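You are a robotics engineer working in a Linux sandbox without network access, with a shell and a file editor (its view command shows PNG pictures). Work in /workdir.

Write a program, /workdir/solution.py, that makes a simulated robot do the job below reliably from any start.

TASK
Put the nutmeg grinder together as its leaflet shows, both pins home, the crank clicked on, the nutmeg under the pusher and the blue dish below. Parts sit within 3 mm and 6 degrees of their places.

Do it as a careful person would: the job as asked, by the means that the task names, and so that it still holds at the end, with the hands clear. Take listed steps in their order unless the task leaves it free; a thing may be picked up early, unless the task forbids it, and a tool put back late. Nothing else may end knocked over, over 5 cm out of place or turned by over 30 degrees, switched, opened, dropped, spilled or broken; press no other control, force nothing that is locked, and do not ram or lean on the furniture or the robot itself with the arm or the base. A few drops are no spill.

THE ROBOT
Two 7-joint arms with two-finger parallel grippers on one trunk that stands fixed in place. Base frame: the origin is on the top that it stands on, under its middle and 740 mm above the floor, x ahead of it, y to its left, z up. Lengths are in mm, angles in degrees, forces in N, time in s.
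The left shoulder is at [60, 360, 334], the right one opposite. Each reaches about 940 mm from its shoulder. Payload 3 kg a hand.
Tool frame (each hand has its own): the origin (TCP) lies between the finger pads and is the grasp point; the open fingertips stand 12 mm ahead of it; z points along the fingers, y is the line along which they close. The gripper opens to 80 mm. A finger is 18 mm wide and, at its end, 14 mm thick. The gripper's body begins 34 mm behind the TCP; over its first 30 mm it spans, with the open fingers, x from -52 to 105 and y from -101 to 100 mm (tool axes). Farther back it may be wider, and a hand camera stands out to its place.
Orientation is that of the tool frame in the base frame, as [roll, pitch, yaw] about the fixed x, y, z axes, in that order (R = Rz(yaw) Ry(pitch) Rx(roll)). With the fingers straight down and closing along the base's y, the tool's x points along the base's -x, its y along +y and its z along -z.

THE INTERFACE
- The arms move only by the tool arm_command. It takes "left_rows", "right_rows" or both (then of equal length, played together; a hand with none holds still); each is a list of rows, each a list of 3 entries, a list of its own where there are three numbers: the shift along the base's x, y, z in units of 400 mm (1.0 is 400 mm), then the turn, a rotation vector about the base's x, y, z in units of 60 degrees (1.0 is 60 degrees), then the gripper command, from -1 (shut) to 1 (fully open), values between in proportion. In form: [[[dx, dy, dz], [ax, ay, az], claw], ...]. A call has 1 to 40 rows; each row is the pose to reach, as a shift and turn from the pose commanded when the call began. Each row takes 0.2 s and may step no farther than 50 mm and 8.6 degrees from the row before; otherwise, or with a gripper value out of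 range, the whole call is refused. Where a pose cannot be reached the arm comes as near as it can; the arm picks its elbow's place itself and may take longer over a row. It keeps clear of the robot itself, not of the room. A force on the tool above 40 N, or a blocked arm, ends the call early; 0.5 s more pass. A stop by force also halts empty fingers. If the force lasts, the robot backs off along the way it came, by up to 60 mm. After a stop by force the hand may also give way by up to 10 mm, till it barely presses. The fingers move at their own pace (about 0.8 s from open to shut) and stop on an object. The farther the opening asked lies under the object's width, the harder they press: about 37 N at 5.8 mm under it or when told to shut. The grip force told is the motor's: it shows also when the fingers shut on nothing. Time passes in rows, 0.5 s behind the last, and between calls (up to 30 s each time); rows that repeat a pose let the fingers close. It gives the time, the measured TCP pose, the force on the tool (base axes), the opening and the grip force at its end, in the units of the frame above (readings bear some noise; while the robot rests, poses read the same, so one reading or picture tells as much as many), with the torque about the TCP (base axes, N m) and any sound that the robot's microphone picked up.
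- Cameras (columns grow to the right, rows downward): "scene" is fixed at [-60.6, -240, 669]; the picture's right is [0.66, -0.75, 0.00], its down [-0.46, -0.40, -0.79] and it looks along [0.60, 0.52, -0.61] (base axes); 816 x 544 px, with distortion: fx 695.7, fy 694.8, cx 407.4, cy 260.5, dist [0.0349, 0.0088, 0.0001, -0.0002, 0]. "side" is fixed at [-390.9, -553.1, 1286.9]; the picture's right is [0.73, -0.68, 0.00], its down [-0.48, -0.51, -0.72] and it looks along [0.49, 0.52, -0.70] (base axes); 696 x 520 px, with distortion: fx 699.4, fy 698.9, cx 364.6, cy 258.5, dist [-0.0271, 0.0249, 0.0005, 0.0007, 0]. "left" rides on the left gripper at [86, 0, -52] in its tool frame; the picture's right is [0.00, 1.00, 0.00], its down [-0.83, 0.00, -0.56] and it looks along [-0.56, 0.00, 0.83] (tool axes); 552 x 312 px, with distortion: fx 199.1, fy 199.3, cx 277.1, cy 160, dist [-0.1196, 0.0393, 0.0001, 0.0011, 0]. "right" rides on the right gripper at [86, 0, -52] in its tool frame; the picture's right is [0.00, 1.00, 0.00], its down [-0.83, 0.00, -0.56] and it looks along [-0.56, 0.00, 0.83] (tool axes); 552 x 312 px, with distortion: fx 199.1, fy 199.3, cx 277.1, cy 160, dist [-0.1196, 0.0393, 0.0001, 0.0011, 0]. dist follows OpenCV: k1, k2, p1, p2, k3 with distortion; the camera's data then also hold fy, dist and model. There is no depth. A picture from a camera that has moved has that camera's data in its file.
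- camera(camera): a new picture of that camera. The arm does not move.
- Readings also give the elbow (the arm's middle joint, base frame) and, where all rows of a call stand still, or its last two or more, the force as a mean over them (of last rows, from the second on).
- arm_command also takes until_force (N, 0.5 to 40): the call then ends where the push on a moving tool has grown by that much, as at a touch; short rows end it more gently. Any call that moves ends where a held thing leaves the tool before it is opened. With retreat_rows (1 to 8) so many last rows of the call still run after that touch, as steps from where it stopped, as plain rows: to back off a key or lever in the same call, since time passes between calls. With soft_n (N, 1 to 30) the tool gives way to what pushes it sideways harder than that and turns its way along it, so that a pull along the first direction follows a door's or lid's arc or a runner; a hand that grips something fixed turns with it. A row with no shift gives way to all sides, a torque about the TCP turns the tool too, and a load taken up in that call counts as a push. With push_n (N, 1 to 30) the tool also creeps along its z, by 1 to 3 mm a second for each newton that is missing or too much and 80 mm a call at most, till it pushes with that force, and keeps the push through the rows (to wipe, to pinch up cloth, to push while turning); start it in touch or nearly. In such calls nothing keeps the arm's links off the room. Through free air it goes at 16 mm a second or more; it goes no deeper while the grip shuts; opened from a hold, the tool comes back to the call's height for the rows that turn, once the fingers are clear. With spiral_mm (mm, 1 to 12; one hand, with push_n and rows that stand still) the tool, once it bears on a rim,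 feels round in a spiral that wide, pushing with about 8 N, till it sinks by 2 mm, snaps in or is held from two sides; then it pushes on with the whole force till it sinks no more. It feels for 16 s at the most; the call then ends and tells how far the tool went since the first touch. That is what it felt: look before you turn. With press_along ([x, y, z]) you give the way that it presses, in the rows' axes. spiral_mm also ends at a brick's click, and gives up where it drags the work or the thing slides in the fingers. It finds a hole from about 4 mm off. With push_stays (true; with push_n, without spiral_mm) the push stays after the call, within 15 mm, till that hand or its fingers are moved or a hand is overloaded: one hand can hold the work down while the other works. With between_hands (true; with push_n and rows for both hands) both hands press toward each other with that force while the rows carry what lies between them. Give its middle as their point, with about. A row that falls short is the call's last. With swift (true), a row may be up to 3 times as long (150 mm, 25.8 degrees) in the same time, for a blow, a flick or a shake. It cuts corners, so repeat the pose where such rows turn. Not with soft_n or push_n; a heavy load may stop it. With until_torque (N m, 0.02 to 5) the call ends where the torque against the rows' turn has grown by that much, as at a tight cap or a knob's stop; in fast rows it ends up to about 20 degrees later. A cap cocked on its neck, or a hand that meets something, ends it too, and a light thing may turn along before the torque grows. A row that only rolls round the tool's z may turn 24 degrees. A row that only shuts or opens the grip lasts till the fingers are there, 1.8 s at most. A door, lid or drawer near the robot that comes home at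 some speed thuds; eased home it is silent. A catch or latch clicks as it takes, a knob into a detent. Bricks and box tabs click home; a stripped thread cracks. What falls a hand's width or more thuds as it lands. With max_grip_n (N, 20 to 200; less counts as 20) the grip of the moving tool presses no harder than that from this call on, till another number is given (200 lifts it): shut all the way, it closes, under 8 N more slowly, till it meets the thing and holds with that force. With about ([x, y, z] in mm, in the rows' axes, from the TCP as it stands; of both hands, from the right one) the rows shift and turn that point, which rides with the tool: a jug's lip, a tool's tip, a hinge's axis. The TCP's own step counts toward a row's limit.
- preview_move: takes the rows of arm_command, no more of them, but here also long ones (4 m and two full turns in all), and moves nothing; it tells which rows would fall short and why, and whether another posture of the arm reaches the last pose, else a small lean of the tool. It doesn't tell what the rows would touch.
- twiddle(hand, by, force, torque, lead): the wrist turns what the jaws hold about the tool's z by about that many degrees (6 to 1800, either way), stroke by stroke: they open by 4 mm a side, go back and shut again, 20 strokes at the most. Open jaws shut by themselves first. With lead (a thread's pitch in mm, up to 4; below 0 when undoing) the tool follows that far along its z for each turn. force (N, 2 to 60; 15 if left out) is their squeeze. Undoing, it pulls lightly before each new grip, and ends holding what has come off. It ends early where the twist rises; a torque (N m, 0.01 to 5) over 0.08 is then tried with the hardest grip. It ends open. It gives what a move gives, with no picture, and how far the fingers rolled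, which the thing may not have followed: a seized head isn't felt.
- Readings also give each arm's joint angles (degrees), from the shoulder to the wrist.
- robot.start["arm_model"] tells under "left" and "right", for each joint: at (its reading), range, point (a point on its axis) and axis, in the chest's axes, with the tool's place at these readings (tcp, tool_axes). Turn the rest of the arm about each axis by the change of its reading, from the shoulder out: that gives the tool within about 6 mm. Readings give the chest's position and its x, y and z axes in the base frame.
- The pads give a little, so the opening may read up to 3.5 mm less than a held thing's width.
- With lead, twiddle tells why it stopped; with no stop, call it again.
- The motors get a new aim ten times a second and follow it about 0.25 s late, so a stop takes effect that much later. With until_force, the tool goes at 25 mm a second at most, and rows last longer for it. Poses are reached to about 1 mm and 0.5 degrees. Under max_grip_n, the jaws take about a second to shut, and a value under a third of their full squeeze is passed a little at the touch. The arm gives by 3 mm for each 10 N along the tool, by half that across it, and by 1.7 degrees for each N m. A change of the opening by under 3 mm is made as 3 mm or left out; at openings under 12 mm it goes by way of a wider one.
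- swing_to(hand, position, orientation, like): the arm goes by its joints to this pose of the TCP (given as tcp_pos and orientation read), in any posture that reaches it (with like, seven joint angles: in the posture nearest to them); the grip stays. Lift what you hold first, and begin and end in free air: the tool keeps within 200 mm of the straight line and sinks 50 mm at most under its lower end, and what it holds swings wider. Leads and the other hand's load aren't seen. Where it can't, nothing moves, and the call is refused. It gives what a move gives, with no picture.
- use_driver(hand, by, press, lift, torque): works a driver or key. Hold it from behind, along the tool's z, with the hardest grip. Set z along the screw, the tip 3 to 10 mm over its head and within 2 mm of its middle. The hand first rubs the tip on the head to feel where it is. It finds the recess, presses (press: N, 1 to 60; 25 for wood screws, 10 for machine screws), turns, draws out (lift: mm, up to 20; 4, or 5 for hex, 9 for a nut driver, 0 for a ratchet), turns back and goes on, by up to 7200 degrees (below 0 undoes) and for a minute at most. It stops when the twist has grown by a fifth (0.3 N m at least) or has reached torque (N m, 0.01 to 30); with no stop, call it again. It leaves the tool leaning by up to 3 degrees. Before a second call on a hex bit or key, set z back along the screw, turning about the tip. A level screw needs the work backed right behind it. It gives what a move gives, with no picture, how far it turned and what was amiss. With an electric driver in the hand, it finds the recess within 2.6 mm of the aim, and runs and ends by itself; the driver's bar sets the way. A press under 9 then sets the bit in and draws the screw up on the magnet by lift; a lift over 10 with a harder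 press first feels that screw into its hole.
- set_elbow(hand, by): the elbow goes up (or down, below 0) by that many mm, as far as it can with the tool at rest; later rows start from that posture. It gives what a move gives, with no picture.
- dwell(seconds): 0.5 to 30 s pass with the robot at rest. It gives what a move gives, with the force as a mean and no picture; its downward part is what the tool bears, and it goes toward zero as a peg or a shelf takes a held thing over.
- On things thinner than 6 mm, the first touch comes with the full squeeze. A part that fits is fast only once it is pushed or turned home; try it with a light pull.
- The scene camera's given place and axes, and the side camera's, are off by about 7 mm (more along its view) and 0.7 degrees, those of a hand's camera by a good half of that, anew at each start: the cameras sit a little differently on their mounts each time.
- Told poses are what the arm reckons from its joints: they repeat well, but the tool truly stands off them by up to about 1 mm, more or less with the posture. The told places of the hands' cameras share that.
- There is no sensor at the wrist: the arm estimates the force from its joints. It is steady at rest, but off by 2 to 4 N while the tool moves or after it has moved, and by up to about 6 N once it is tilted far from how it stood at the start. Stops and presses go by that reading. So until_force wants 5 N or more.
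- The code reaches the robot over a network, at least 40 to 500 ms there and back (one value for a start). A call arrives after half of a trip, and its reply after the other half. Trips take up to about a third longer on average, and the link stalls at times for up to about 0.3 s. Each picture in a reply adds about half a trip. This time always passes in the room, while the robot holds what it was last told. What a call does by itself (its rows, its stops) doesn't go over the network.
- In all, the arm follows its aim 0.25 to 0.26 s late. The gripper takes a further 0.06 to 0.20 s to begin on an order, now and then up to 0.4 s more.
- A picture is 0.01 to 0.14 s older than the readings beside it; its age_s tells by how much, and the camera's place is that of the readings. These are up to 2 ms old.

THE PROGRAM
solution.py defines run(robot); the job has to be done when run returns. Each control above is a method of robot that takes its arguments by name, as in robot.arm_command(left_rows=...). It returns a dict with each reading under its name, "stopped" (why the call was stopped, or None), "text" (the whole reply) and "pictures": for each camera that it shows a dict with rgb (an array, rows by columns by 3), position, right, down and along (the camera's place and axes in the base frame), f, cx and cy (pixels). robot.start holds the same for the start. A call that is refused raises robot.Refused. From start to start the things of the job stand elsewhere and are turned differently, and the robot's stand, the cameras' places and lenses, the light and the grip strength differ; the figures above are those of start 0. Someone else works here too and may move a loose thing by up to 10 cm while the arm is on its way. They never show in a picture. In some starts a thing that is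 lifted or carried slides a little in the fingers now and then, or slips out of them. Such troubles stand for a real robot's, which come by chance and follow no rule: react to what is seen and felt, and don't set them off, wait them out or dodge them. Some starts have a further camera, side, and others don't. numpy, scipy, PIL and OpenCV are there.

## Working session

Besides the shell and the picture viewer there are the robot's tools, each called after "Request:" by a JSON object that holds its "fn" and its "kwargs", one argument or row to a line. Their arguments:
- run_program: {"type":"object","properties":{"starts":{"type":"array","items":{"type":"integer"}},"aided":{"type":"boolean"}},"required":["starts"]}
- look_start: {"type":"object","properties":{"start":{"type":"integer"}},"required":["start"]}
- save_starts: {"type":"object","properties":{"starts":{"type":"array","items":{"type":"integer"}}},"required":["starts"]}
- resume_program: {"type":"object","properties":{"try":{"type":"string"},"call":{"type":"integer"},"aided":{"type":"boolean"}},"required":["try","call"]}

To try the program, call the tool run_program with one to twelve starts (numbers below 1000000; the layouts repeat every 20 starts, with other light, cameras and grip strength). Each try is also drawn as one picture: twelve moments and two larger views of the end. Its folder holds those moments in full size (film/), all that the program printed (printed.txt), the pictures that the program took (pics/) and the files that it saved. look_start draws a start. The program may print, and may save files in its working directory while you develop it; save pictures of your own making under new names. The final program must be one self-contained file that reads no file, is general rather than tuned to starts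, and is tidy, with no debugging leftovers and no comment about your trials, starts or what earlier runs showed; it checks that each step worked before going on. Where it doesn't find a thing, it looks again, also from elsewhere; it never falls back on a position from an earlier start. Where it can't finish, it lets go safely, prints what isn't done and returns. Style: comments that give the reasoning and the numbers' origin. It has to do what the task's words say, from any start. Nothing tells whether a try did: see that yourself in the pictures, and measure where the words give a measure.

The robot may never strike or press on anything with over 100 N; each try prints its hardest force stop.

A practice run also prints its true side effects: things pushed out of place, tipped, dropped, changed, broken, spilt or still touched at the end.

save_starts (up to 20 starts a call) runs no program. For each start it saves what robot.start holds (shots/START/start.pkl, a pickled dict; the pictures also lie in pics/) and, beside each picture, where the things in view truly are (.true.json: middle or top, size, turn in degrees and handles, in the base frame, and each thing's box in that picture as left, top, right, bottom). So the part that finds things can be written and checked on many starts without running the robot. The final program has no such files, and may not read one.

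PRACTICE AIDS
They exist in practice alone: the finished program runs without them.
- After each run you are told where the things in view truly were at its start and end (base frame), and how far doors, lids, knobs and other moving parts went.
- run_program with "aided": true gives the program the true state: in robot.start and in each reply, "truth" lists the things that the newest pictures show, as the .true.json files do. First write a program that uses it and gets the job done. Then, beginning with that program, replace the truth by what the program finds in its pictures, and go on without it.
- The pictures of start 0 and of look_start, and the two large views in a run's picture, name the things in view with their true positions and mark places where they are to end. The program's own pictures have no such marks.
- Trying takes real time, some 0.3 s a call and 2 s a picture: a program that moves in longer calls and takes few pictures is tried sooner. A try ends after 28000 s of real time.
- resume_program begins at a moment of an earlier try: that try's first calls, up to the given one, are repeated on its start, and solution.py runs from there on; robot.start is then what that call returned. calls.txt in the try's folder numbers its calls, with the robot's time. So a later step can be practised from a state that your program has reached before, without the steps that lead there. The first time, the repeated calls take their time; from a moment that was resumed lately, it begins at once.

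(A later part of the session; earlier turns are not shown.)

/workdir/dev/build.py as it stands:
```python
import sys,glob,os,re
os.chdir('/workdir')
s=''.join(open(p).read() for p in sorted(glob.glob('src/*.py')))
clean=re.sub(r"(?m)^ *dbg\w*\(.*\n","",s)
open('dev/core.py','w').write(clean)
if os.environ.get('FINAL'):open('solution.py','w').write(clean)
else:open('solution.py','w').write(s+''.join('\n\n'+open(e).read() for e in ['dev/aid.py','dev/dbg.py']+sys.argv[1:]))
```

```bash
cd /workdir && sed -n 1,520p src/i_job.py
```

```text
# ---------------------------------------------------------------------------
# The job
# ---------------------------------------------------------------------------

# The table lies in front of the left arm. From 350 mm up, these six camera places (x, y, the hand's
# heading) show all of it twice or more; the differing headings bring out how the camera sits on its hand.
SURVEY = ((250, 170, -20), (440, 150, -90), (620, 170, -170), (620, 350, -180), (440, 350, -110), (260, 360, 0))
TABLE = ((100, -30), (800, 700))
PARKING = {"left": TR(600, 400, 640) @ RY(-40) @ lean(90, 0), "right": TR(460, -260, 320) @ DOWN}
TRIES = 12
# Only where nothing else helps may plans use up nearly half of the hand's 4 mm of air, and then also turn the
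# elbow aside. Close to its own foot, the arm gains reach so, above all with its forearm rolled over.
RESORTS = ((0.0, (0,)), (1.8, (0,)), (1.8, (0, 10, -10, 15, -15, 20, -20, 60)))
# Headings (from the base's x) along which a part shows well, and how deep it sits.
SIGHTS = {"pin1": (135, 45, 160), "pin2": (135, 45, 160), "drum": (110, 140, 80), "crank": (30, 60, 0), "dish": (130, 90, 170)}
NEAR = 2.0      # mm before a hole's mouth at which a part is lined up
# Where the mouth is tried if a part lands on its rim; the fits leave about half a mm a side.
PECKS = [(0, 0)] + [(r * np.cos(a), r * np.sin(a)) for r, first in ((0.9, 0), (1.7, 0.5))
                    for a in first + np.pi / 3 * np.array([0, 3, 1, 4, 2, 5])]


class Job:
    def __init__(self, robot):
        self.robot, self.reply = robot, robot.start
        self.places = {}            # the pose of each thing, as last seen
        self.built = ["base"]       # the parts that are on the grinder
        self.lost = set()           # things that are no longer where they were last seen
        self.faint = set()          # things that were missed in a picture though they had not moved
        self.tries = 0              # how often the present step has failed
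        self.clicked = False        # whether the crank was heard to snap on
        self.arms = self.left, self.right = [Arm(self, hand, PARKING[hand]) for hand in ("left", "right")]
        self.left.other, self.right.other = self.right, self.left

    def call(self, control, **arguments):
        reply = getattr(self.robot, control)(**arguments)
        if "left_tcp_pos" in reply:     # a picture comes without readings
            self.reply = reply
        self.clicked = self.clicked or "snap" in reply["text"] or "click" in reply["text"]
        dbg_call(self, control, arguments, reply)
        return reply

    # Looking ---------------------------------------------------------------

    def survey(self, aside=0):
        """Pictures of the whole table; `aside` gives other places to look from."""
        views = []
        for x, y, heading in SURVEY:
            T = lean(heading + 20 * aside, 34)
            T[:3, 3] = np.array([x + 40 * aside, y - 30 * abs(aside), 350]) - (T @ CAMERA)[:3, 3]
            views += self.left.look_from([shifted(T, UP * higher) for higher in (0, 50, 100)])
        if not views:
            raise Trouble("the left arm finds no way to look at the table")
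        return views

    def look_at(self, arm, point, heading, slope, reach):
        arm.other.park()
        return arm.look_from(plan_views(arm, self.places, point, heading, slope, reach))

    def calibrate(self, views, reaches):
        """Fits all known things and the cameras' mounts to each other."""
        bodies = {name: resting(name, T, 3, 3) for name, T in self.places.items() if name != "leaflet"}
        for mount in {view.mount for view in views}:
            mount.forget()
        fit(list(bodies.values()), views, reaches, learn=True)
        self.places.update({name: body.T for name, body in bodies.items()})
        dbg("cal", [a.mount.fix.round(2) for a in self.arms], {n: round(float(b.score), 2) for n, b in bodies.items()})

    def find_everything(self):
        self.places, self.lost, views = {}, set(), []
        for arm in self.arms:
            arm.mount = Mount()
        for aside in (0, 1, -1):
            views += self.survey(aside)
            # Things of a clear colour are found though the camera is unsure; they tell how it sits.
            for names, slack in ((("base", "dish", "chute"), 3.5), (LYING, 1.5)):
                slices = Slices(views, *TABLE, slack)
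                for name in names:
                    bodies = [] if name in self.places else candidates(name, slices, self.places, first_pose(name))
                    if bodies and bodies[0].score > (SURE if name in SEATS else LIKELY):
                        self.places[name] = bodies[0].T
                if self.places:
                    self.calibrate(views, (6, 3))
            # The hand goes down for a closer look only when it knows where the leaflet stands.
            for name in SEATS if "leaflet" in self.places else ():
                if name not in self.places:
                    self.locate(name, candidates(name, slices, self.places, first_pose(name)), dict(self.places), aside)
            missing = [name for name in LYING if name not in self.places]
            if not missing:
                break
        else:
            raise Trouble("not found: " + ", ".join(missing))
        self.places["rest"] = rest_under(self.places)
        self.calibrate(views, (3,))
        # Close, slanting pictures tell a camera's shift from its turn; the right camera is measured here too.
        base = self.places["base"][:3, 3] + UP * 20
        for heading in (60, 170):
            views += self.look_at(self.left, base, heading, 55, 170)
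        self.calibrate(views, (3,))
        for point, heading, slope, reach in ((base - [0, 90, 0], 0, 90, 300), (base, 40, 55, 190), (base, 130, 60, 190)):
            views += self.look_at(self.right, point, heading, slope, reach)
            self.calibrate(views, (12, 6, 3) if reach == 300 else (6, 3))
        # Pictures from before and after a thing was moved don't belong in one fit.
        for view in views:
            self.watch(view)
        if "base" in self.lost:
            raise Trouble("the base has moved between the pictures")

    def watch(self, view):
        """Notes the things on the table that should show in a picture, but don't."""
        for name in {"base", *self.steps_left()} - {self.left.load, self.right.load} - self.faint:
            _, uv, across = view.outline(SHAPES[name], self.places[name], others(self.places, name))
            if len(uv) > {"nutmeg": 15, "base": 120}.get(name, 50) and view.match(uv, across, 3, 1.5)[1].mean() < ABSENT:
                self.lost.add(name)
                dbg("MISSED", name, len(uv), view.match(uv, across, 3, 1.5)[1].mean().round(2))

    def look_round(self, aside=0):
        """Looks whether all things are where they were, and searches for those that are not."""
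        views = self.survey(aside)
        for name in {"base", *self.steps_left()} - {self.left.load, self.right.load}:
            body = self.grinder(3) if name == "base" else resting(name, self.places[name], 3, 4)
            fit([body], views, (3,), others(self.places, *(self.built if name == "base" else [name])))
            dbg("  still", name, round(body.score, 2), body.points)
            if body.score < LIKELY:
                self.lost.add(name)
                continue
            if name in self.lost:
                self.lost.remove(name)
                self.faint.add(name)
            self.relocate(name, body.T)
        for more in (0, 1, -1):
            if self.lost:
                views += self.survey(aside + more) if more else []
                self.search(views, aside + more, bool(more))
        if self.lost:
            raise Trouble("not found: " + ", ".join(sorted(self.lost)))

    def search(self, views, aside, thorough):
        """Looks for the lost things on the table. The part whose turn it is may also have fallen into its seat."""
        slices = Slices(views, *TABLE, 1.5)
        for name in sorted(self.lost):
            known = without(self.places, [*self.lost, *(self.built if name == "base" else [])])
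            bodies = candidates(name, slices, known, flat_poses(name))
            bodies += candidates(name, slices, known, leaning_poses(name), 4)[:8] if thorough else []
            if self.locate(name, sorted(bodies, key=lambda body: -body.score), known, aside):
                self.lost.remove(name)
            elif [name] == self.steps_left()[:1] and np.hypot(*(self.seat(name) - self.places[name])[:2, 3]) < 50:
                self.lost.remove(name)
                self.built.append(name)
                last, self.places[name] = self.places[name], self.seat(name)
                try:
                    self.inspect(name, self.left, least=LIKELY)
                except Trouble:
                    self.places[name] = last

    def locate(self, name, bodies, known, aside):
        """Looks from three sides at the places where a part seemed to be from afar, and under that where it was
        lost, till it shows well near one of them. Notes its pose and tells whether it did."""
        before, tried, fallen = dict(self.places), [], name in self.lost
        spots = [body.T for body in bodies if body.score > 0.25]
        if fallen:
            last = pose(middle_of(name, self.places[name]) * [1, 1, 0]) @ LYING[name][0][0]
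            spots.insert(int(bool(bodies) and bodies[0].score > LIKELY), last)
        dbg("locate", name, [(round(float(b.score), 2), middle_of(name, b.T).round().tolist()) for b in bodies[:4]])
        while spots and len(tried) < 4:
            T = spots.pop(0)
            point = middle_of(name, T)
            if any(np.linalg.norm(point - other) < 40 for other in tried):
                continue
            tried.append(point)
            self.relocate(name, T)      # so that the hand keeps clear of it
            views = [view for heading, slope in ((160, 55), (90, 70), (20, 55))
                     for view in self.look_at(self.left, point, heading + 25 * aside, slope, 200)]
            body = views and recognised(name, Slices(views, point[:2] - 120, point[:2] + 120, 1.5), known, fallen)
            dbg("  close", point.round(), len(views), body and (round(float(body.score), 2), middle_of(name, body.T).round().tolist()))
            dbg_true(name, point)
            if body and np.linalg.norm(middle_of(name, body.T) - point) < 50:
                self.relocate(name, body.T)
                dbg("refound", name, fmt(body.T))
                return True
            spots = [body.T] + spots if body else spots
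        self.places = before
        return False

    def relocate(self, name, T):
        """Notes a part's new pose; what is built on it goes along."""
        poses = {name: T}
        for other in self.built[1:]:
            if SEATS[other].taker in poses:
                poses[other] = T @ inv(self.places[name]) @ self.places[other]
        self.places.update(poses)

    def grinder(self, mm):
        base = self.places["base"]
        return Body([(name, inv(base) @ self.places[name]) for name in self.built], base, (mm, mm, 0, 0, 0, 0.75 * mm))

    def see_grinder(self, views):
        """Corrects the place of the grinder as a whole, if enough of it shows."""
        body = self.grinder(2)
        fit([body], views, (4, 2), others(self.places, *self.built))
        dbg("  grinder", body.move.round(1), round(body.score, 2), body.points)
        if body.points > 120:
            if body.score < ABSENT:
                self.lost.add("base")
                raise Trouble("the grinder is not where it was")
            self.relocate("base", body.T)
        dbg_seen(self, 'base')

    def see_part(self, name, views, mm, degrees, along=0.0):
        """Corrects the pose of a part on the grinder, where the joints' play lets it lean. `along` is how far
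        it may be from there on the way in. Tells how well it was seen."""
        T, way, screens = self.places[name], self.way_in(name), others(self.places, name)
        axes = inv(T) @ pose(middle_of(name, T), self.places["base"][:3, :3])
        sigma = np.maximum([mm, mm, 0.4], np.abs(way @ (T @ axes)[:3, :3]) * along)
        starts = [T] + [shifted(self.seat(name), -way * short) for short in range(0, 29, 4) if name in PUSHED]
        if name == "drum":      # far out, it tips over the lip of the housing's mouth, as its 3 mm of play allow
            lip = self.places["housing"] @ TR(24.8, 0, AXLE_Z - 23.5)
            starts += [lip @ RY(np.degrees(3 / (50 - short))) @ inv(lip) @ shifted(self.seat(name), -way * short)
                       for short in range(24, 40, 4)]
        bodies = [Body([(name, EYE4)], S, (*sigma, degrees, degrees, degrees), axes) for S in starts]
        if name == "crank":     # friction stops its swing up to some 15 degrees from plumb
            bodies = [Body([(name, EYE4)], T @ RZ(a), (mm, mm, along, degrees, degrees, 6)) for a in (0, 7, -7, 14, -14, 21, -21)]
        for body in bodies:
            fit([body], views, (2 * max(mm, along) + 1, 2), screens)
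        # Where the pictures leave it open, the part is taken to be where the hand has left it.
        body = max(bodies, key=lambda body: body.score + 0.07 * (body is bodies[0] and name in PUSHED))
        dbg("  part", name, body.move.round(1), round(body.score, 2), body.points, round(painted(name, body.T, views, screens), 2))
        if body.points < (12 if name == "nutmeg" else 35):
            return 0.0
        # Edges between faces of one strong colour hardly show from close by, but the colour does. The drum's
        # holes offer edges for any outline, so in the chute only the nutmeg's colour counts.
        colour = painted(name, body.T, views, screens)
        score = max(body.score - {"nutmeg": 1, "drum": 0.2 * (1 - colour)}.get(name, 0), SURE * colour * (len(views) > 1))
        if score > ABSENT:
            self.relocate(name, body.T)
        dbg_seen(self, name)
        return score

    def way_in(self, name):
        return self.places[SEATS[name].taker][:3, :3] @ SEATS[name].way

    def see_load(self, arm, view):
        """Corrects how the part lies in the fingers, and notes whether it has slid there.

        The hand's own camera hardly tells how far away the part is, so the fit keeps close to the pose in
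        which it was taken. A slide shows in that its edges leave the pixels where they last were; the
        changing background alone spoils up to a third of them."""
        arm.check_load()
        if arm.marks and len(arm.marks[0]) > 10:
            offset, weight = view.match(*arm.marks, 0, 0.7)
            stayed = ((np.abs(offset) < 0.6) & (weight > 0.15)).mean()
            arm.slid = bool(arm.slid or stayed < 0.5)
            dbg("  stayed", round(stayed, 2), len(offset), "SLID" * int(stayed < 0.5))
        screens = others(self.places, arm.load)
        body = Body([(arm.load, EYE4)], arm.taken, (0.5, 0.3, 0.5, 0.5, 0.4, 0.5), inv(arm.taken), held=True)
        fit([body], [view], (4, 2), screens)
        dbg("  load", arm.load, body.move.round(1), round(body.score, 2), body.points, arm.width)
        arm.grip = body.T
        self.places[arm.load] = arm.T @ arm.grip
        _, uv, across = view.outline(SHAPES[arm.load], self.places[arm.load], screens, True)
        offset, weight = view.match(uv, across, 3, 1.5) if len(uv) else (np.zeros(0),) * 2
        arm.marks = (uv + offset[:, None] * across)[weight > 0.3], across[weight > 0.3]
        dbg_held(arm)

    # Handling --------------------------------------------------------------

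    def take(self, plan):
        name, arm = plan.name, plan.arm
        dbg("take", name, arm.hand, round(plan.margin, 1), plan.goal.short, fmt(plan.lying @ plan.grasp), "->", fmt(plan.goal.pose @ plan.grasp))
        arm.other.park()
        T = plan.lying @ plan.grasp
        swivel = plan_takes(arm, T[None], plan.width, solids_of(self.places, but=[name]))[1][0]
        arm.travel(T @ TR(0, 0, -BACK), min(plan.width + GAPE, 80), swivel)
        view = arm.look()
        self.watch(view)
        body = resting(name, plan.lying, 3, 4)
        fit([body], [view], (14, 5, 2), others(self.places, name))
        dbg("  before", body.move.round(1), round(body.score, 2), body.points)
        if body.score < ABSENT or gap(body.T, plan.lying)[0] > 6:
            self.lost.add(name)
        if self.lost:
            raise Trouble("not where it was: " + ", ".join(sorted(self.lost)))
        self.places[name] = arm.source = body.T
        T = body.T @ plan.grasp
        # The fingers come down 3 mm beside the crank's arm, and only then move up to it.
        above = shifted(T, -3 * body.T[:3, 2] * (name == "crank")) @ TR(0, 0, -BACK)
        arm.settle(above)
        if not arm.feel_to(T):
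            arm.move(above, 10)
            raise Trouble(f"the fingers met something on their way to the {name}")
        arm.fingers(0)
        dbg("  grip", arm.width, arm.force().round(1), arm.read("joint angles"))
        if not -5 < arm.width - plan.width < 3:
            arm.fingers(min(plan.width + GAPE, 80))
            arm.move(above, 10)
            raise Trouble(f"the fingers did not get the {name}")
        arm.load, arm.held_width, arm.marks, arm.slid = name, arm.width, None, False
        arm.grip = arm.taken = inv(arm.T) @ body.T
        self.see_load(arm, arm.look())
        # A part that sits askew on the grinder has to come out of its seat first.
        seated = name in SEATS and name not in PUSHED and gap(body.T, self.seat(name))[0] < 20
        arm.move(shifted(arm.T, UP * (LIFT + SEATS[name].depth if seated else LIFT)), 5)
        self.see_load(arm, arm.look())

    def let_go(self, arm):
        self.places[arm.load] = arm.T @ arm.grip
        arm.load = None
        arm.fingers(arm.held_width + SLACKEN)
        arm.move(arm.T @ TR(0, 0, -BACK), 8)

    def set_down(self, arm, T):
        """Puts the part in the hand on the table at T."""
        name = arm.load
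        arm.come_over(shifted(T @ inv(arm.grip), UP * 17))
        height = (arm.T @ arm.grip - T)[2, 3]
        # The base weighs 16 N, and the table should have taken most of that before the fingers open.
        arm.push(-UP, height + (10 if name == "base" else 4), 14 if name == "base" else 6)
        dbg("  down", fmt(arm.T @ arm.grip), arm.force().round(1))
        self.let_go(arm)
        body, view = resting(name, T, 3, 4), arm.look()
        fit([body], [view], (10, 4, 2), others(self.places, name))
        dbg("  stands", body.move.round(1), round(body.score, 2))
        self.places[name] = body.T
        self.watch(view)
        if body.score < ABSENT:
            self.lost.add(name)
            raise Trouble(f"the {name} is not where it was set down")

    def shift(self, plan):
        self.take(plan)
        self.set_down(plan.arm, plan.goal.pose)

    def line_up(self, plan, before):
        """Holds the part `before` mm short of where it is to be let go, by a picture that shows both it and
        what takes it, so that the errors of arm and camera drop out. Gives the tool's pose at that goal."""
        name, arm, taker = plan.name, plan.arm, SEATS[plan.name].taker
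        for _ in range(3):
            view = arm.look()
            self.see_load(arm, view)
            # After a slide its pose is known to some mm only, so it is better taken anew.
            if arm.slid and name != "nutmeg" and self.tries < 5:
                raise Trouble(f"the {name} has slid in the fingers")
            self.see_grinder([view])
            self.watch(view)
            if taker != "base":
                self.see_part(taker, [view], 0.8, 0.7)
            way = self.way_in(name)
            T = shifted(self.places[taker] @ plan.goal.seat @ inv(arm.grip), -way * plan.goal.short)
            off = gap(arm.T @ arm.grip, shifted(T, -way * before) @ arm.grip)
            if not arm.can_be_at(T, load=False):
                raise Trouble(f"the hand has no room to bring the {name} in")
            arm.settle(shifted(T, -way * before))
            if off[0] < 2 and off[1] < 1.5:
                break
        return T

    def insert(self, plan):
        """Brings the part in the hand into its seat, as far as the plan says."""
        name, arm, goal = plan.name, plan.arm, plan.goal
        arm.come_over(shifted(goal.pose @ inv(arm.grip), entry(goal)))
        self.line_up(plan, goal.length + 8)
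        if name == "crank":
            self.back_up(plan)
        T = self.line_up(plan, goal.length + NEAR + 1)
        way = self.way_in(name)
        sides = unit(np.cross(way, [0.3, 0.3, 1] if abs(way[2]) < 0.5 else self.places["base"][:3, 1]))
        sides = np.array([sides, np.cross(way, sides)])

        def left_to_go():
            return (T[:3, 3] - arm.T[:3, 3]) @ way

        # Parts that stand in their seats are pressed on it. Where one only has to be far enough in, a
        # push must stay under the 9 N that tip the grinder.
        beyond = 0 if goal.short or name == "crank" else 9
        start, landed = goal.length + NEAR, 0.0
        for k, peck in enumerate(PECKS):
            if not (name in ("chute", "pusher") and landed > goal.length - 3 and self.corner_first(arm, shifted(T, -way * landed), k)):
                arm.settle(shifted(T, peck @ sides - way * start))
            touched = arm.push(way, left_to_go() + beyond, 8 if way[2] < -0.5 else 6)
            landed = left_to_go()
            dbg("  peck", k, touched, round(left_to_go(), 1), (sides @ (arm.T[:3, 3] - T[:3, 3])).round(1), arm.force().round(1))
            if landed < -6:
                raise Trouble(f"the {name} met no seat")
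            if landed < (4.5 if name == "crank" else np.clip(goal.length / 4, 2.5, 5)):
                return
            start = landed + 3 if landed > goal.length - 3 else min(landed + 3, goal.length + NEAR)
            arm.rows([shifted(arm.T, -way * (start - landed))] * 2)
            if k % 4 == 0 and start > goal.length - 3:
                T = self.line_up(plan, start)
        raise Trouble(f"the {name} does not go in")

    def corner_first(self, arm, T, k):
        """Starts a square part that lands on its seat's rim with the tool at T; tells whether there was room to.

        These parts have no chamfer and half a mm of play. Tilted by 7 degrees, the k-th corner dips 2.2 mm into
        the mouth while the others are still above the rim. Moved outward, it finds the two walls, and the tower
        yields to it. Set upright there, the part has all the play on its far sides."""
        corner = T @ arm.grip @ RZ(45 + 90 * k) @ TR(np.hypot(*SHAPES[arm.load].solids[0][1][:2]), 0, 0)
        poses = [corner @ TR(out, 0, up) @ RY(tilt) @ inv(corner) @ T
                 for out, up, tilt in ((-2.2, 2.5, 7), (-2.2, -2.2, 7), (2, -2.2, 7), (2, -2.2, 0), (1, -4, 0), (0, -5, 0))]
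        if not arm.can_be_at(poses[0], load=False):
            return False
        arm.move(poses[0], 2)
        arm.settle(poses[0])
        arm.rows([S for A, B in zip(poses, poses[1:]) for S in line(A, B, 1, 1) + [B]], until_force=8)
        dbg("  corner", self.reply["stopped"], untwist(inv(corner) @ arm.T @ inv(T) @ corner).round(1))
        return True

    def choose(self, planner):
        """The best of the hand poses that a planner gives for either arm, or None."""
        for resort in [0] * 6 + [1] * 6:
            self.dare(resort)
            push = best_of(push._replace(worth=push.worth - cost) for arm, cost in zip(self.arms, (0, 4)) for push in planner(arm))
            if push and push.arm.reaches(push.pose):
                return push
        return None

    def push_home(self, name):
        """Pushes a pin or the drum the last of its way with the fingertips; gives the arm that did it."""
        way = self.way_in(name)
        short = max((self.seat(name) - self.places[name])[:3, 3] @ way, 0) + 2
        push = self.choose(lambda arm: plan_pushes(arm, name, self.places, short))
        if not push:
            raise Trouble(f"no hand has room to push the {name} home")
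        arm, T = push.arm, push.pose
        arm.travel(shifted(T, -way * (short + 25)), push.opening)
        arm.move(shifted(T, -way * (short + 6)), 5)
        arm.settle(shifted(T, -way * (short + 6)))
        # The tower gives way by up to 12 mm before it pushes back, so the push goes on past the seat, in
        # steps with the force read at rest.
        free = None
        for _ in range(int(short + 18)):
            self.call("arm_command", **arm.step(way))
            free = arm.force() @ way if free is None else free
            dbg("  push", round((arm.T[:3, 3] - T[:3, 3]) @ way, 1), round(free - arm.force() @ way, 1))
            if free - arm.force() @ way > 6:
                break
        left = (T[:3, 3] - arm.T[:3, 3]) @ way
        dbg("  pushed", arm.hand, round(-left, 1), round(free - arm.force() @ way, 1), "from", round(short, 1))
        self.call("arm_command", **arm.step(-way * 4))
        arm.move(shifted(T, -way * (short + 25)), 4)
        self.places[name] = shifted(self.seat(name), -way * max(left - 1, 0))
        return arm

    def back_up(self, plan):
        """Sets the other hand's fingertips 2 mm before the drum's rim, since the crank would push it out."""
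        arm, helper, way = plan.arm, plan.arm.other, self.way_in("drum")
        self.dare(1)
        pushes = plan_pushes(helper, "drum", without(self.places, ["crank"]), 0)
        passed = [arm.read("joint angles"), arm.chain.solve(plan.goal.pose @ inv(arm.grip))[0][0]]
        push = pushes and backstop(arm, passed, pushes)
        if not push:
            raise Trouble("no hand has room to hold the drum in")
        helper.travel(shifted(push.pose, -way * 25), push.opening)
        helper.move(shifted(push.pose, -way * 2), 4)
        helper.settle(shifted(push.pose, -way * 2))

    def click(self, arm):
        """Both hands close in till the crank snaps on, which takes 10 to 18 N. Its arm levers the hand round by a
        degree for each 7 N; that is taken back step by step, or the hub would jam askew."""
        helper, way, start = arm.other, self.way_in("crank"), arm.T
        free, pressed, self.clicked = arm.force() @ way, 0, False
        for _ in range(16):
            reply = self.call("arm_command", **arm.step(way, untwist(start @ inv(arm.T))[3:]), **helper.step(-way))
            pressed = free - arm.force() @ way
            dbg("  click", self.clicked, round(pressed, 1), round(helper.force() @ way, 1), fmt(inv(self.places["housing"]) @ arm.T @ arm.grip))
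            if self.clicked or pressed > 25 or reply["stopped"]:
                break
        # Each arm gives by up to 4 mm for 10 N; that is taken back before anything lets go.
        ease = 0.3 * max(pressed, 0) + 0.5
        self.call("arm_command", **arm.step(-way * ease), **helper.step(way * ease))
        self.call("arm_command", **helper.step(way * 8))
        with suppress(Trouble):
            helper.move(shifted(helper.T, way * 17), 4)
            helper.park()
        if not self.clicked:
            raise Trouble("the crank did not click")

    # Steps -----------------------------------------------------------------

    def seat(self, name):
        return self.places[SEATS[name].taker] @ (HANGING if name == "crank" else SEATS[name].pose)

    def misfit(self, name):
        """How far a part is from its seat: mm along the way in and across it, and degrees other than about a
        round part's axis."""
        seat, T = self.seat(name), self.places[name]
        slant = np.degrees(np.arccos(np.clip(seat[:3, 2] @ T[:3, 2], -1, 1)))
        middle, way = SHAPES[name].tri.mean((0, 1)) * (name != "crank"), self.way_in(name)
        off = apply(seat, middle) - apply(T, middle)
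        return off @ way, np.linalg.norm(np.cross(off, way)), slant if name in (*PUSHED, "dish", "nutmeg") else gap(seat, T)[1]

    def steps_left(self):
        return [name for name in SEATS if name not in self.built]

    def dare(self, resort):
        for arm in self.arms:
            arm.daring, arm.swivels = RESORTS[resort]

    def plan(self, planner, site):
        """What a planner gives for the present places, once the robot has confirmed its reach. If it gives
        nothing, loose parts are set aside, with the base's `site` kept free."""
        for resort in range(len(RESORTS)):
            self.dare(resort)
            for _ in range(14):
                if self.lost:
                    self.look_round()
                plan = planner(self.places)
                if plan is None:
                    aside = plan_aside(self.arms, planner, self.places, self.steps_left(), site)
                    if aside is None:
                        break
                    if self.confirmed(aside):
                        self.shift(aside)
                elif plan is True or self.confirmed(plan):
                    return plan
        for name in blockers(planner, self.places, self.steps_left()) or ():
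            self.nudge(name)
        raise Trouble("the hands have no room for it")
```

```bash
cd /workdir && sed -n 520,740p src/i_job.py
```

```text
        raise Trouble("the hands have no room for it")

    def nudge(self, name):
        """Slides a part out of a corner where no hand can take it. It may turn or topple on the way, so it has to
        be found anew."""
        ways = list(ways_out(self.arms, name, self.places))
        push = self.choose(lambda arm: plan_nudges(arm, name, self.places, ways))
        dbg("nudge", name, push and (push.arm.hand, round(push.margin, 1), fmt(push.pose), push.way.round(1)))
        if push:
            arm = push.arm
            arm.travel(push.pose @ TR(0, 0, -BACK), 0)
            arm.settle(push.pose @ TR(0, 0, -BACK))
            if arm.feel_to(push.pose):
                arm.push(push.way, NUDGE + 5, 9)
                self.places[name] = shifted(self.places[name], (arm.T - push.pose)[:3, 3])
            self.lost.add(name)
            arm.move(arm.T @ TR(0, 0, -BACK), 8)
            raise Trouble(f"the {name} lay where no hand could take it")

    def confirmed(self, plan):
        return all(plan.arm.reaches(T @ plan.grasp) for T in (plan.lying, plan.goal.pose))

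    def make_room(self):
        """Turns the base to face the hands, and moves parts that could not be reached when their turn comes."""
        self.dare(0)
        site = plan_site(self.arms, self.places)
        if site is not None:
            self.shift(self.plan(lambda places: plan_shift(self.arms, "base", site, places), site))
        for name in SEATS:
            self.plan(lambda places: True if lack(self.arms, [name], places) < UNDOABLE else None, self.places["base"])

    def bring(self, name):
        """Takes a part to its seat, or as near to it as the fingers can go, and lets go of it."""
        plan = self.plan(lambda places: plan_step(self.arms, name, places), self.places["base"])
        arm, way = plan.arm, self.way_in(name)
        self.take(plan)
        try:
            self.insert(plan)
            if name == "crank":
                self.click(arm)
        except Trouble:
            out = plan.goal.length + 12 - (plan.goal.pose - arm.T @ arm.grip)[:3, 3] @ way
            # The part is drawn out for another try. If it holds fast, it is left there and looked at.
            begun = arm.load and out > 0 and gap(arm.T @ arm.grip, plan.goal.pose)[0] < plan.goal.length + 30
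            if not begun or arm.feel_to(shifted(arm.T, -way * out), -way, 7):
                raise
        self.let_go(arm)
        self.built.append(name)
        self.places[name] = shifted(self.seat(name), -way * plan.goal.short * (way[2] > -0.5))
        return arm

    def straighten_crank(self):
        """Friction stops the crank's swing up to 18 degrees from plumb. The drum, whose rim is easier to get at,
        turns it the rest of the way."""
        for _ in range(3):
            axle = self.places["housing"] @ TR(0, 0, AXLE_Z)
            _, y, z = (inv(axle) @ self.places["crank"] @ BALL)[:3, 3]
            angle = np.degrees(np.arctan2(y, -z))
            spin = axle @ RX(-angle) @ inv(axle)
            push = abs(angle) > 2.5 and self.choose(lambda arm: plan_turns(arm, self.places, spin))
            dbg("  plumb", round(angle, 1), push and (push.arm.hand, round(push.margin, 1), fmt(push.pose)))
            if not push:
                return
            arm = push.arm
            arm.travel(push.pose @ TR(0, 0, -BACK), push.opening)
            arm.settle(push.pose @ TR(0, 0, -BACK))
            if arm.feel_to(push.pose):
                arm.fingers(0)
                dbg("  rim", arm.width, arm.force().round(1))
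                arm.rows(line(arm.T, spin @ arm.T, angle=2) + [spin @ arm.T])
                arm.fingers(push.opening)
                self.places["crank"] = self.seat("crank")
            arm.move(arm.T @ TR(0, 0, -BACK), 8)
            self.inspect("crank", arm)

    def see_tower(self, views, name):
        self.see_grinder(views)
        for part in ("column", "housing"):
            if part in self.built and part != name:
                self.see_part(part, views, 1.5, 1.2)
        return self.see_part(name, views, 1.2, 1.5, 2.5)

    def is_home(self, name):
        """Sideways, the seat leaves a part no more than its play, and the nutmeg may roll to the chute's wall; so
        what counts is how deep it sits. Pictures tell a height less well than a length, but there the part's weight
        helps it home. The dish alone lies loose. The crank is free to turn."""
        short, aside, degrees = self.misfit(name)
        return (-6 < short < (3.5 if SEATS[name].way[2] else 2.1) and aside < (2.6 if name == "dish" else 5) and degrees < (25 if name == "crank" else 4.5)
                or name == "nutmeg")

    def inspect(self, name, arm, home=True, least=ABSENT):
        """Sees how a part sits on the grinder: from where the hand is, and while in doubt from more sides."""
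        views, expected = [arm.look()], self.places[name]
        middle = middle_of(name, expected)
        for heading in [*SIGHTS.get(name, (90, 150, 30)), None]:
            self.relocate(name, expected)
            score = self.see_tower(views, name)
            dbg("  seen", name, round(score, 2), np.round(self.misfit(name), 1), self.reply["time"])
            if heading is None or (score > LIKELY and (self.is_home(name) or not home or len(views) > 1)):
                break
            views += self.look_at(self.left, middle, yaw_of(self.places["base"]) + heading, 85 if name == "nutmeg" else 35, 150)
        for view in views:
            self.watch(view)
        if score < least:
            self.built.remove(name)
            self.lost.add(name)
            raise Trouble(f"the {name} is not seen on the grinder")

    def do_step(self, name):
        pushed = name in PUSHED
        self.inspect(name, self.left if name in self.built else self.bring(name), home=not pushed)
        for _ in range(3 * pushed):
            self.inspect(name, self.push_home(name))
            if self.is_home(name):
                break
        if name == "crank":
            self.straighten_crank()
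        dbg("done", name, np.round(self.misfit(name), 1), self.reply["time"])
        if not self.is_home(name):
            # A loose part is taken out and put in anew, unless it bears others.
            if not pushed and name != "crank" and all(SEATS[other].taker != name for other in self.built[1:]):
                self.built.remove(name)
            raise Trouble("it sits {:.1f} mm short, {:.1f} mm aside and {:.1f} degrees askew".format(*self.misfit(name)))

    def put_back(self, arm):
        """Sets down what a hand holds: where it came from, or else on the nearest free spot."""
        name, rest = arm.load, without(self.places, [arm.load])
        spots = table_spots(name, {**rest, name: arm.source}, ROUND, 30, nearest_rest(name, arm.source))
        spots = sorted(spots[has_air(name, spots, rest)], key=lambda T: sum(gap(T, arm.source)))
        if is_laid_out(name, arm.source) and air_round(name, arm.source, without(rest, ["rest"]), 1)[0] > 0:
            spots.insert(0, arm.source)
        arm.other.park()
        for T in spots[:300]:
            tool = T @ inv(arm.grip)
            high = shifted(tool, UP * (17 + SLIDE))
            if arm.can_be_at(tool, load=False) and arm.can_be_at(high) and arm.way_to(high) is not None:
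                return self.set_down(arm, T)
        raise Trouble(f"there is no place to set the {name} down")

    def recover(self):
        """Empties the hands and looks at all things anew. If something has moved, that must be found before
        anything is set down, unless the load is the base, which would fill the picture."""
        for arm in self.arms:
            # A part that has slipped lies somewhere under the fingers.
            back = arm.T @ TR(0, 0, -BACK)
            if not arm.load and not arm.swivel and arm.T[2, 3] < 150 and arm.can_be_at(back):
                arm.move(back, 8)
        for arm in self.arms:
            if arm.load:
                if self.lost and arm.load != "base":
                    self.look_round()
                self.put_back(arm)
        self.look_round((self.tries - 1) % 2)

    def attempt(self, what, step, *arguments):
        """Does a step. If it fails, all is looked at anew, the hands are emptied, and it is tried again."""
        for self.tries in range(TRIES):
            try:
                if self.tries and step != self.find_everything:
                    self.recover()
                return step(*arguments)
            except (Trouble, self.robot.Refused) as trouble:
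                print(f"{what}: {trouble}")
                dbg("TROUBLE", what, trouble, self.calls)
        raise Trouble(f"{what} failed {TRIES} times")

    def review(self):
        """Later steps may have disturbed earlier ones, so the finished grinder is looked at from three sides. Gives the
        parts in doubt. Column and housing are right if their pins are home, and the pusher hides the nutmeg."""
        middle, front = apply(self.places["housing"], [0, 0, 30]), yaw_of(self.places["base"])
        views = [view for heading in (140, 90, 50) for view in self.look_at(self.left, middle, front + heading, 30, 190)]
        doubts = []
        for name in ("pin1", "pin2", "drum", "crank", "chute", "pusher", "dish"):
            score = self.see_tower(views, name)
            dbg("  review", name, round(score, 2), np.round(self.misfit(name), 1))
            if score < ABSENT or not self.is_home(name) or self.misfit(name)[2] > 4.5:
                doubts.append(name)
        return doubts

    def work(self):
        # The left hand may start over the leaflet, so it first draws back toward the table's front.
        self.right.park()
        self.left.move(shifted(self.left.T, [0, -60, max(0, 310 - self.left.T[2, 3])]))
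        self.attempt("looking", self.find_everything)
        dbg_truth(self)
        self.attempt("making room", self.make_room)
        for name in SEATS:
            self.attempt(name, self.do_step, name)
        for name in self.attempt("last look", self.review):
            self.attempt(name, self.do_step, name)

    def clear_hands(self):
        """Leaves both hands empty and away from the work, whatever has gone before."""
        def lower(arm):
            arm.push(-UP, arm.T[2, 3], 8)
            self.let_go(arm)

        for arm in self.arms:
            for step in (self.put_back, self.put_back, lower):
                if arm.load:
                    with suppress(Trouble, self.robot.Refused):
                        step(arm)
        for arm in self.arms * 2:
            with suppress(Trouble, self.robot.Refused):
                arm.park()


def run(robot):
    job = Job(robot)
    try:
        job.work()
    except (Trouble, robot.Refused) as trouble:
        print(f"Not finished: {trouble}. Still to be put in: {', '.join(job.steps_left()) or 'nothing'}.")
    job.clear_hands()
    dbg_end(job)
```

```bash
cd /workdir && cat src/g_arm.py
```

```text
# ---------------------------------------------------------------------------
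# Moving an arm
# ---------------------------------------------------------------------------


SLIDE = 20.0    # mm that a part may slide before it leaves the fingers: the length of their pads


class Trouble(Exception):
    """A step did not work; the text says what was seen or felt."""


class Arm:
    def __init__(self, job, hand, parking):
        self.job, self.robot, self.hand = job, job.robot, hand
        self.chain = Chain(self.robot.start, hand)
        self.mount = Mount()
        self.opening = 80.0                 # what the fingers were last told
        self.load, self.grip = None, None   # the part in the hand, and its pose in the tool frame
        self.taken, self.held_width = None, 0.0     # that pose and the opening when it was gripped
        self.source = None                  # where it lay before
        self.marks, self.slid = None, False     # its edges in the last picture, and whether they have ever moved
        self.daring = 0.0                   # how much of the margins a plan may use up
        self.swivels = (0,)                 # how far aside a plan may turn the elbow to take a part
        self.swivel = 0                     # how far aside it is now
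        self.parking, self.parked = parking, self.chain.solve(parking)[0][0]
        self.other = None
        self.barred = []                    # poses that looked reachable, but are not

    def read(self, what):
        return np.array(self.job.reply[self.hand + "_" + what], float)

    @property
    def T(self):
        return pose(self.read("tcp_pos"), Rotation.from_euler("xyz", self.read("orientation"), degrees=True).as_matrix())

    @property
    def width(self):
        return float(self.read("width"))

    def force(self):
        key = "mean force" if self.hand + "_mean force" in self.job.reply else "ft_force"
        return self.read(key)

    def as_rows(self, poses):
        """Rows through poses. They count from the pose as it reads, so a steady sag drops out."""
        now = self.T
        return {self.hand + "_rows": [[((T[:3, 3] - now[:3, 3]) / 400).tolist(), (untwist(T @ inv(now))[3:] / 60).tolist(),
                                       self.opening / 40 - 1] for T in poses]}

    def rows(self, poses, opening=None, **options):
        self.opening = self.opening if opening is None else float(np.clip(opening, 0, 80))
        return self.job.call("arm_command", **self.as_rows(poses), **options)

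    def step(self, shift, spin=np.zeros(3)):
        """Rows for a small move. Under load they must count from the pose as commanded, not as it reads."""
        return {self.hand + "_rows": [[(shift / 400).tolist(), (spin / 60).tolist(), self.opening / 40 - 1]] * 3}

    def check_load(self):
        if self.load and (self.width < self.held_width - 6 or "left the tool" in str(self.job.reply["stopped"])):
            name, self.load = self.load, None
            self.job.places[name] = self.T @ self.grip
            self.job.lost.add(name)
            raise Trouble(f"the {name} slipped out of the fingers")

    def load_balls(self):
        """The part in the hand. One that has slid may hang lower."""
        if self.load:
            lower = inv(self.T) @ shifted(self.T @ self.grip, -UP * SLIDE)
            return np.vstack([load_balls(self.load, T) for T in [self.grip] + [lower] * self.slid])
        return None

    def follow(self, poses, opening=None):
        """Runs through poses in free air, and makes sure that it got there."""
        while poses:
            now = self.T
            # The arm shares a turn of the hand out among its joints, so its elbow is seen to every 70 degrees.
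            n = next((k for k, T in enumerate(poses[:38]) if k and gap(now, T)[1] > 70), min(len(poses), 38))
            piece, poses = poses[:n], poses[n:]
            reply = self.rows(line(now, piece[0], 45, 8) + piece[1:], opening)
            self.check_load()
            if reply["stopped"] or gap(self.T, piece[-1])[0] > 8:
                self.barred.append((poses or piece)[-1])
                raise Trouble(f"the {self.hand} arm did not get where it was sent ({reply['stopped'] or 'out of reach'})")
            self.tidy_elbow()

    def move(self, T, step=20.0, opening=None):
        self.follow(line(self.T, T, step), opening)

    def settle(self, T):
        """Takes out what a move left of its error."""
        for _ in range(2):
            mm, degrees = gap(self.T, T)
            if mm > 0.25 or degrees > 0.15:
                self.rows(line(self.T, T, 5) + [T])

    def fingers(self, opening, **options):
        self.rows([self.T] * 2, opening, **options)
        for _ in range(4):
            before = self.width
            self.rows([self.T])
            if abs(self.width - before) < 0.3:
                break

    def push(self, way, length, force, step=1.5):
        """Goes up to `length` along `way` till the push has grown by `force`; tells whether it touched."""
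        now = self.T
        reply = self.rows(line(now, shifted(now, way * length), max(step, length / 38)), until_force=force)
        self.check_load()
        return bool(reply["stopped"])

    def feel_to(self, T, way=None, force=12):
        """Feels its way to T, along the fingers or another `way`; tells whether it got there. In some postures the
        force reading jumps while the arm moves, so only a second stop at the same place counts."""
        way = T[:3, 2] if way is None else way
        left = (T - self.T)[:3, 3] @ way
        while left > 4 and self.push(way, left - 3, force, 4):
            before, left = left, (T - self.T)[:3, 3] @ way
            dbg("   stop", round(left, 1), self.force().round(1))
            if before - left < 1.5:
                return False
        self.settle(T)
        return True

    def tidy_elbow(self):
        """The arm lets its elbow drift aside; the plans, and the room to the wall, count on it on top."""
        q, room = self.chain.solve(self.T)
        if not self.swivel and room[0] > 0 and np.linalg.norm(self.chain.frames(q[0])[0][:3, 3] - self.read("elbow")) > 35:
            self.job.call("set_elbow", hand=self.hand, by=100)

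    def reaches(self, T):
        """Asks the robot, which keeps a wider berth of itself in places, whether a pose can be had."""
        self.other.park()
        first, last = self.chain.solve([self.T, T])[0]
        way = list(self.chain.frames(np.linspace(first, last, 8)[1:-1])[3]) + [T]
        if "no clear posture" in self.job.call("preview_move", **self.as_rows(way))["text"]:
            self.barred.append(T)
            dbg("  barred", self.hand, fmt(T))
            return False
        return True

    def look(self):
        reply = self.job.call("camera", camera=self.hand)
        dbg_look(self, reply)
        load = [(SHAPES[self.load], self.T @ self.grip)] if self.load else []
        return View(reply["pictures"][self.hand], self.mount, self.T, self.width, load)

    def links(self, q):
        elbow, fore, wrist, _ = self.chain.frames(q)
        shoulder = elbow @ TR(-CRANKED, 0, -UPPER) @ RZ(-self.chain.sign * q[..., 2])
        return np.concatenate([placed(shoulder, SHOULDER), placed(elbow, ELBOW), placed(fore, FOREARM),
                               placed(wrist, WRIST_LINK)], -2)

    def pedestals(self):
        """Both arms' fixed feet and the camera mast between them, as they measure in the pictures, with the
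        berth that the robot keeps of them."""
        feet = [(pose(arm.chain.shoulder * [1, 1, 0] + [0, 0, z]), np.array([r, r, h]), True)
                for arm, radius in ((self, 78), (self.other, 87)) for r, z, h in ((90, 30, 30), (radius, 200, 200))]
        between = (self.chain.shoulder + self.other.chain.shoulder) / 2
        return feet + [(pose(between), np.array([60, 60, 600]), True)]

    def as_solids(self, q=None):
        """This arm as something that the other may hit."""
        q = self.read("joint angles") if q is None else q
        tool = self.chain.frames(q)[3]
        balls = [(pose(b[:3]), np.full(3, b[3]), True) for b in self.links(q)]
        return balls + [(tool @ TR(0, 0, -80), np.array([32, 104, 46]), False),
                        (tool @ TR(70, 0, -65), np.array([38, 22, 32]), False),
                        (tool @ TR(0, 0, -11), np.array([11, 60, 23]), False),
                        (tool @ TR(0, 0, -140), np.array([75, 75, 30]), True)]

    def hand_clearance(self, tool, width, solids, extra=None, far=40.0, fingers=1.0):
        """Air (mm, beyond the margins) between the hand at each pose and the solids. That at the fingers
        counts `fingers` times."""
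        hand = HAND if extra is None else np.vstack([HAND, extra])
        return np.minimum(distance(placed(tool, hand), solids + self.pedestals(), far),
                          fingers * distance(placed(tool, finger_balls(width)), solids, far / fingers))

    def clearance(self, q, width, solids, extra=None, far=40.0, fingers=1.0):
        """The same for the whole arm in each posture."""
        return np.minimum(self.hand_clearance(self.chain.frames(q)[3], width, solids, extra, far, fingers),
                          distance(self.links(q), solids, far))

    def can_be_at(self, T, load=True):
        """Whether the arm reaches a pose, and touches nothing there (with its load, if that counts)."""
        q, room = self.chain.solve(T)
        solids = solids_of(self.job.places, but=[self.load]) + self.other.as_solids()
        return room[0] > 0 and self.clearance(q, self.width, solids, self.load_balls() if load else None)[0] > -3

    def way_to(self, T, opening=None, swivel=0):
        """Postures that lead to T and keep clear of all that is known, straight in the joints if that will do."""
        solids = solids_of(self.job.places, but=[self.load]) + self.other.as_solids()
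        width = self.width if self.load or opening is None else max(self.width, opening)
        load = self.load_balls()
        (first,), (room,) = self.chain.solve(self.T)
        if self.swivel or room < -10:
            first = self.read("joint angles")
        (last,), (room,) = self.chain.solve(T, swivel)
        ends = self.clearance(np.array([first, last]), width, solids, load)

        def postures(way):
            return np.vstack([np.linspace(a, b, int(np.abs(b - a).max() / 2.5) + 2)[1:] for a, b in zip(way, way[1:])])

        def is_clear(q, air):
            # Near its ends, a way needs no more air than they have themselves.
            P = self.chain.frames(np.vstack([first, q]))[3][:, :3, 3]
            wanted = np.minimum.reduce([np.full(len(q), air),
                                        ends[0] - 1 + air / 100 * np.linalg.norm(P[1:] - P[0], axis=1),
                                        ends[1] - 1 + air / 100 * np.linalg.norm(P[1:] - P[-1], axis=1)])
            return all((self.clearance(q[k::4], width, solids, load, air + 1) >= wanted[k::4]).all()
                       for k in (2, 0, 1, 3) if len(q) > k)

        for air, tries in ((15, 30), (8, 120), (3, 300), (1, 0)) if room > 0 and ends[1] > -3 else ():
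            for q in map(postures, self.ways(first, last, swivel, tries)):
                if is_clear(q, air):
                    dbg("   way", self.hand, air, len(q)) if air < 15 else None
                    return q
        dbg("   no way", self.hand, round(room, 1), ends.round(1), first.round(), last.round(), self.read("joint angles").round())
        return None

    def go(self, way, T, opening=None, swivel=0):
        """Goes through postures to T. Rows leave the posture to the arm, so to and from an odd one it goes by its
        joints, 15 degrees at a time."""
        poses = list(self.chain.frames(way)[3][:-1]) + [T]
        if not (swivel or self.swivel):
            return self.follow(thinned(self.T, poses, 25 if self.load else 40), opening)
        self.swivel = swivel or self.swivel
        self.rows([self.T], opening)
        for q, S in list(zip(way, poses))[::-6][::-1]:
            self.swing(S, q)
        self.swivel = swivel

    def swing(self, T, q):
        reply = self.job.call("swing_to", hand=self.hand, position=T[:3, 3].tolist(), like=q.tolist(),
                              orientation=Rotation.from_matrix(T[:3, :3]).as_euler("xyz", degrees=True).tolist())
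        dbg("   swing", q.round(), (self.read("joint angles") - q).round(), np.round(gap(self.T, T), 1), reply["time"])
        self.check_load()
        if reply["stopped"] or np.abs(self.read("joint angles") - q)[3:].max() > 25:
            raise Trouble(f"the {self.hand} arm did not get into its posture")

    def travel(self, T, opening=None, swivel=0):
        way = self.way_to(T, opening, swivel)
        if way is None:
            self.barred.append(T)
            raise Trouble(f"the {self.hand} arm finds no clear way")
        self.go(way, T, opening, swivel)

    def look_from(self, poses):
        """A list with one picture, from the first of the poses that can be got to; or an empty one."""
        self.other.park()
        for T in poses:
            way = self.way_to(T, 80) if self.can_be_at(T) else None
            if way is not None:
                self.go(way, T, None if self.load else 80)
                return [self.look()]
        return []

    def come_over(self, T):
        """Brings the load to a pose or, if there is room, so far above it that a slide on the way does no harm."""
        self.other.park()
        high = shifted(T, UP * SLIDE)
        self.travel(high if self.can_be_at(high) else T)

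    def park(self):
        """The other arm's plans count on this one's whole posture, so that is put right, too."""
        if gap(self.T, self.parking)[0] > 20:
            self.travel(self.parking)
            if np.abs(self.read("joint angles") - self.parked).max() > 6:
                with suppress(self.robot.Refused):
                    self.swing(self.parking, self.parked)

    def ways(self, first, last, swivel, tries):
        """Ways in the joints: the straight one, then over the top, then by random postures; short ones first."""
        def exits(q, swivel):
            T = self.chain.frames(q)[3]
            poses = [shifted(T @ TR(0, 0, -back), UP * up) for up in ((15, 30, 45, 90) if swivel else (50, 110, 180))
                     for back in (0, 50)]
            found, room = self.chain.solve(poses, swivel)
            lifts = [[]] + [[p] for p, r in zip(found, room) if r > JOINT_ROOM and np.abs(p - q).max() < 60]
            # From a corner close to its foot, the arm may first have to swing round that as it is.
            return lifts + [way + [[q, *way][-1] + a * np.eye(7)[0]] for way in lifts for a in (50, 75, -50) if swivel or tries > 200]

        yield from sorted(([first] + a + b[::-1] + [last] for a in exits(first, self.swivel) for b in exits(last, swivel)),
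                          key=lambda way: np.abs(np.diff(way, axis=0)[:, :6]).max(1).sum() + len(way))
        dice = np.random.default_rng(tries)
        for k in range(tries):
            # Leaning the upper arm back and opening the elbow lifts the hand and hardly tilts it.
            spread, lift = np.array([1, 1, 0, 1, 1, 1, 2]) * (4 + 25 * k / tries), np.array([0, -12, 0, 0, 0, 12, 0])
            vias = [first + (last - first) * t + dice.normal(size=7) * spread + lift for t in np.sort(dice.random(1 + k % 2))]
            yield [first, *np.clip(vias, self.chain.limits[:, 0] + JOINT_ROOM, self.chain.limits[:, 1] - JOINT_ROOM), last]


def thinned(start, poses, step):
    """As few of the poses as keep each row within `step` mm and 7 degrees."""
    kept = [start]
    for before, T in zip([start] + poses, poses):
        mm, degrees = gap(kept[-1], T)
        if (mm > step or degrees > 7) and before is not kept[-1]:
            kept += line(kept[-1], before, step, 7)
    return kept[1:] + line(kept[-1], poses[-1], step, 7)
```

```bash
cd /workdir/dev && export OMP_NUM_THREADS=1 OPENBLAS_NUM_THREADS=1 && python3 build.py && cat t9.py && (nohup python3 t9.py 0 1 2 3 4 5 6 7 8 9 > /tmp/t9a.txt 2>&1 &) ; (cd /workdir/dev; nohup python3 t9.py 10 11 12 13 14 15 16 17 18 19 > /tmp/t9b.txt 2>&1 &) ; sleep 1; cat res.py; cat e.py
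```

```text
from t5 import *
import time,types
def world(s):
    P=truth_places([t for t in pickle.load(open(C[s][0]+'/truth.pkl','rb')) if t['centre'][0]>100]);P['housing']=P['housing']@TR(2,0,0)
    st=pickle.load(open(f'/workdir/shots/{s}/start.pkl','rb'));job=types.SimpleNamespace(robot=types.SimpleNamespace(start=st),reply=st,places=P)
    L,R=Arm(job,'left',PARKING['left']),Arm(job,'right',PARKING['right']);L.other,R.other=R,L
    return P,L,R
def desc(p):
    if not p:return 'NONE'
    T=p.goal.pose@p.grasp;t=np.degrees(np.arccos(-T[2,2].clip(-1,1)))
    return "R"*(p.arm.hand=="right")+f"{p.margin:.0f}/t{t:.0f}"+(f"/s{p.goal.short}" if p.goal.cost and p.goal.short else'')
def sim(s,P,L,R):
    t=time.time();A=(L,R);S=plan_site(A,P);o=[f'{s} {time.time()-t:.0f}s base {P["base"][:2,3].round()} {yaw_of(P["base"]):.0f}']
    def fix(doable,site,tag):
        for r in RESORTS:
            for a in A:a.daring,a.swivels=r
            if fix1(doable,site,tag):return True
    def fix1(doable,site,tag):
        for _ in range(5):
            if doable(P):return True
            t=time.time();p=plan_aside(A,doable,P,list(SEATS),site);o.append(f'[{tag}: {p and p.name} {desc(p)} {p and p.goal.pose[:2,3].round()} {time.time()-t:.0f}s]')
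            if not p:return False
            P[p.name]=p.goal.pose
    if S is not None and fix(lambda P:plan_shift(A,'base',S,P),S,'base'):
        o.append(f'-> {S[:2,3].round()} {yaw_of(S):.0f} {desc(plan_shift(A,"base",S,P))}');P['base']=S
    for n in SEATS:fix(lambda P:lack(A,[n],P)<UNDOABLE,P['base'],n)
    for n in SEATS:
        st=built_up_to(n,P)
        for k,r in enumerate(RESORTS):
            for a in A:a.daring,a.swivels=r
            p=plan_step(A,n,st)
            if p:break
        o.append(n[:4]+' '+desc(p)+'!'*k)
    print(' '.join(o),flush=True)
if __name__=='__main__':
  for s in map(int,sys.argv[1:]):sim(s,*world(s))
# python3 dev/res.py RUN_START CALL  -> dev/state.py with resumed(robot)
import sys,pickle,glob,os,numpy as np
r,s=sys.argv[1].split('_');n=int(sys.argv[2]);d=f'/workdir/runs/{int(r):03d}_start{s}'
st=pickle.load(open(f'/workdir/shots/{int(s)%20}/start.pkl','rb'))
if os.path.exists(d+'/states.pkl'):
    S=pickle.load(open(d+'/states.pkl','rb'));x=S.get(n+1,S[n])
    for a,b in zip(x['arms'],S[n]['arms']):a['opening']=b['opening']
    x['job']['calls']=n
else:
    L=[l for l in pickle.load(open(d+'/log.pkl','rb')) if int(l[0].split()[0])<=n];tag,pic,tool,w,places,ld,grip,fix=L[-1]
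    W=np.diag(1/np.array([.2,.2,.3,.06,.06,.06])**2);fx=sorted({tuple(l[7]) for l in L[12:]},key=lambda f:f!=tuple(fix));hand=sys.argv[3]
    arms=[dict(mount=dict(fix=np.array(f),kept=np.array(f),weight=W)) for f in fx];arms[0].update(load=ld,grip=grip,taken=grip,held_width=w,opening=0.)
    x=dict(job=dict(places=places,calls=n),arms=arms if hand=='left' else arms[::-1])
x['model']=st['arm_model']
open('/workdir/dev/state.py','w').write(f"""STATE=pickle.loads(bytes.fromhex('{pickle.dumps(x).hex()}'))
def resumed(robot):
    robot.start.setdefault('arm_model',STATE['model']);robot.start.setdefault('chest position',[0,0,334])
    j=Job(robot);vars(j).update(STATE['job'])
    for a,b in zip(j.arms,STATE['arms']):
        b=dict(b);vars(a.mount).update(b.pop('mount'));vars(a).update(b)
    return j
""")
def run(robot):
    j=resumed(robot)
    for a in j.arms:a.swivel=0;a.swivels=(0,)
    j.straighten_crank()
    dbg_end(j)
```

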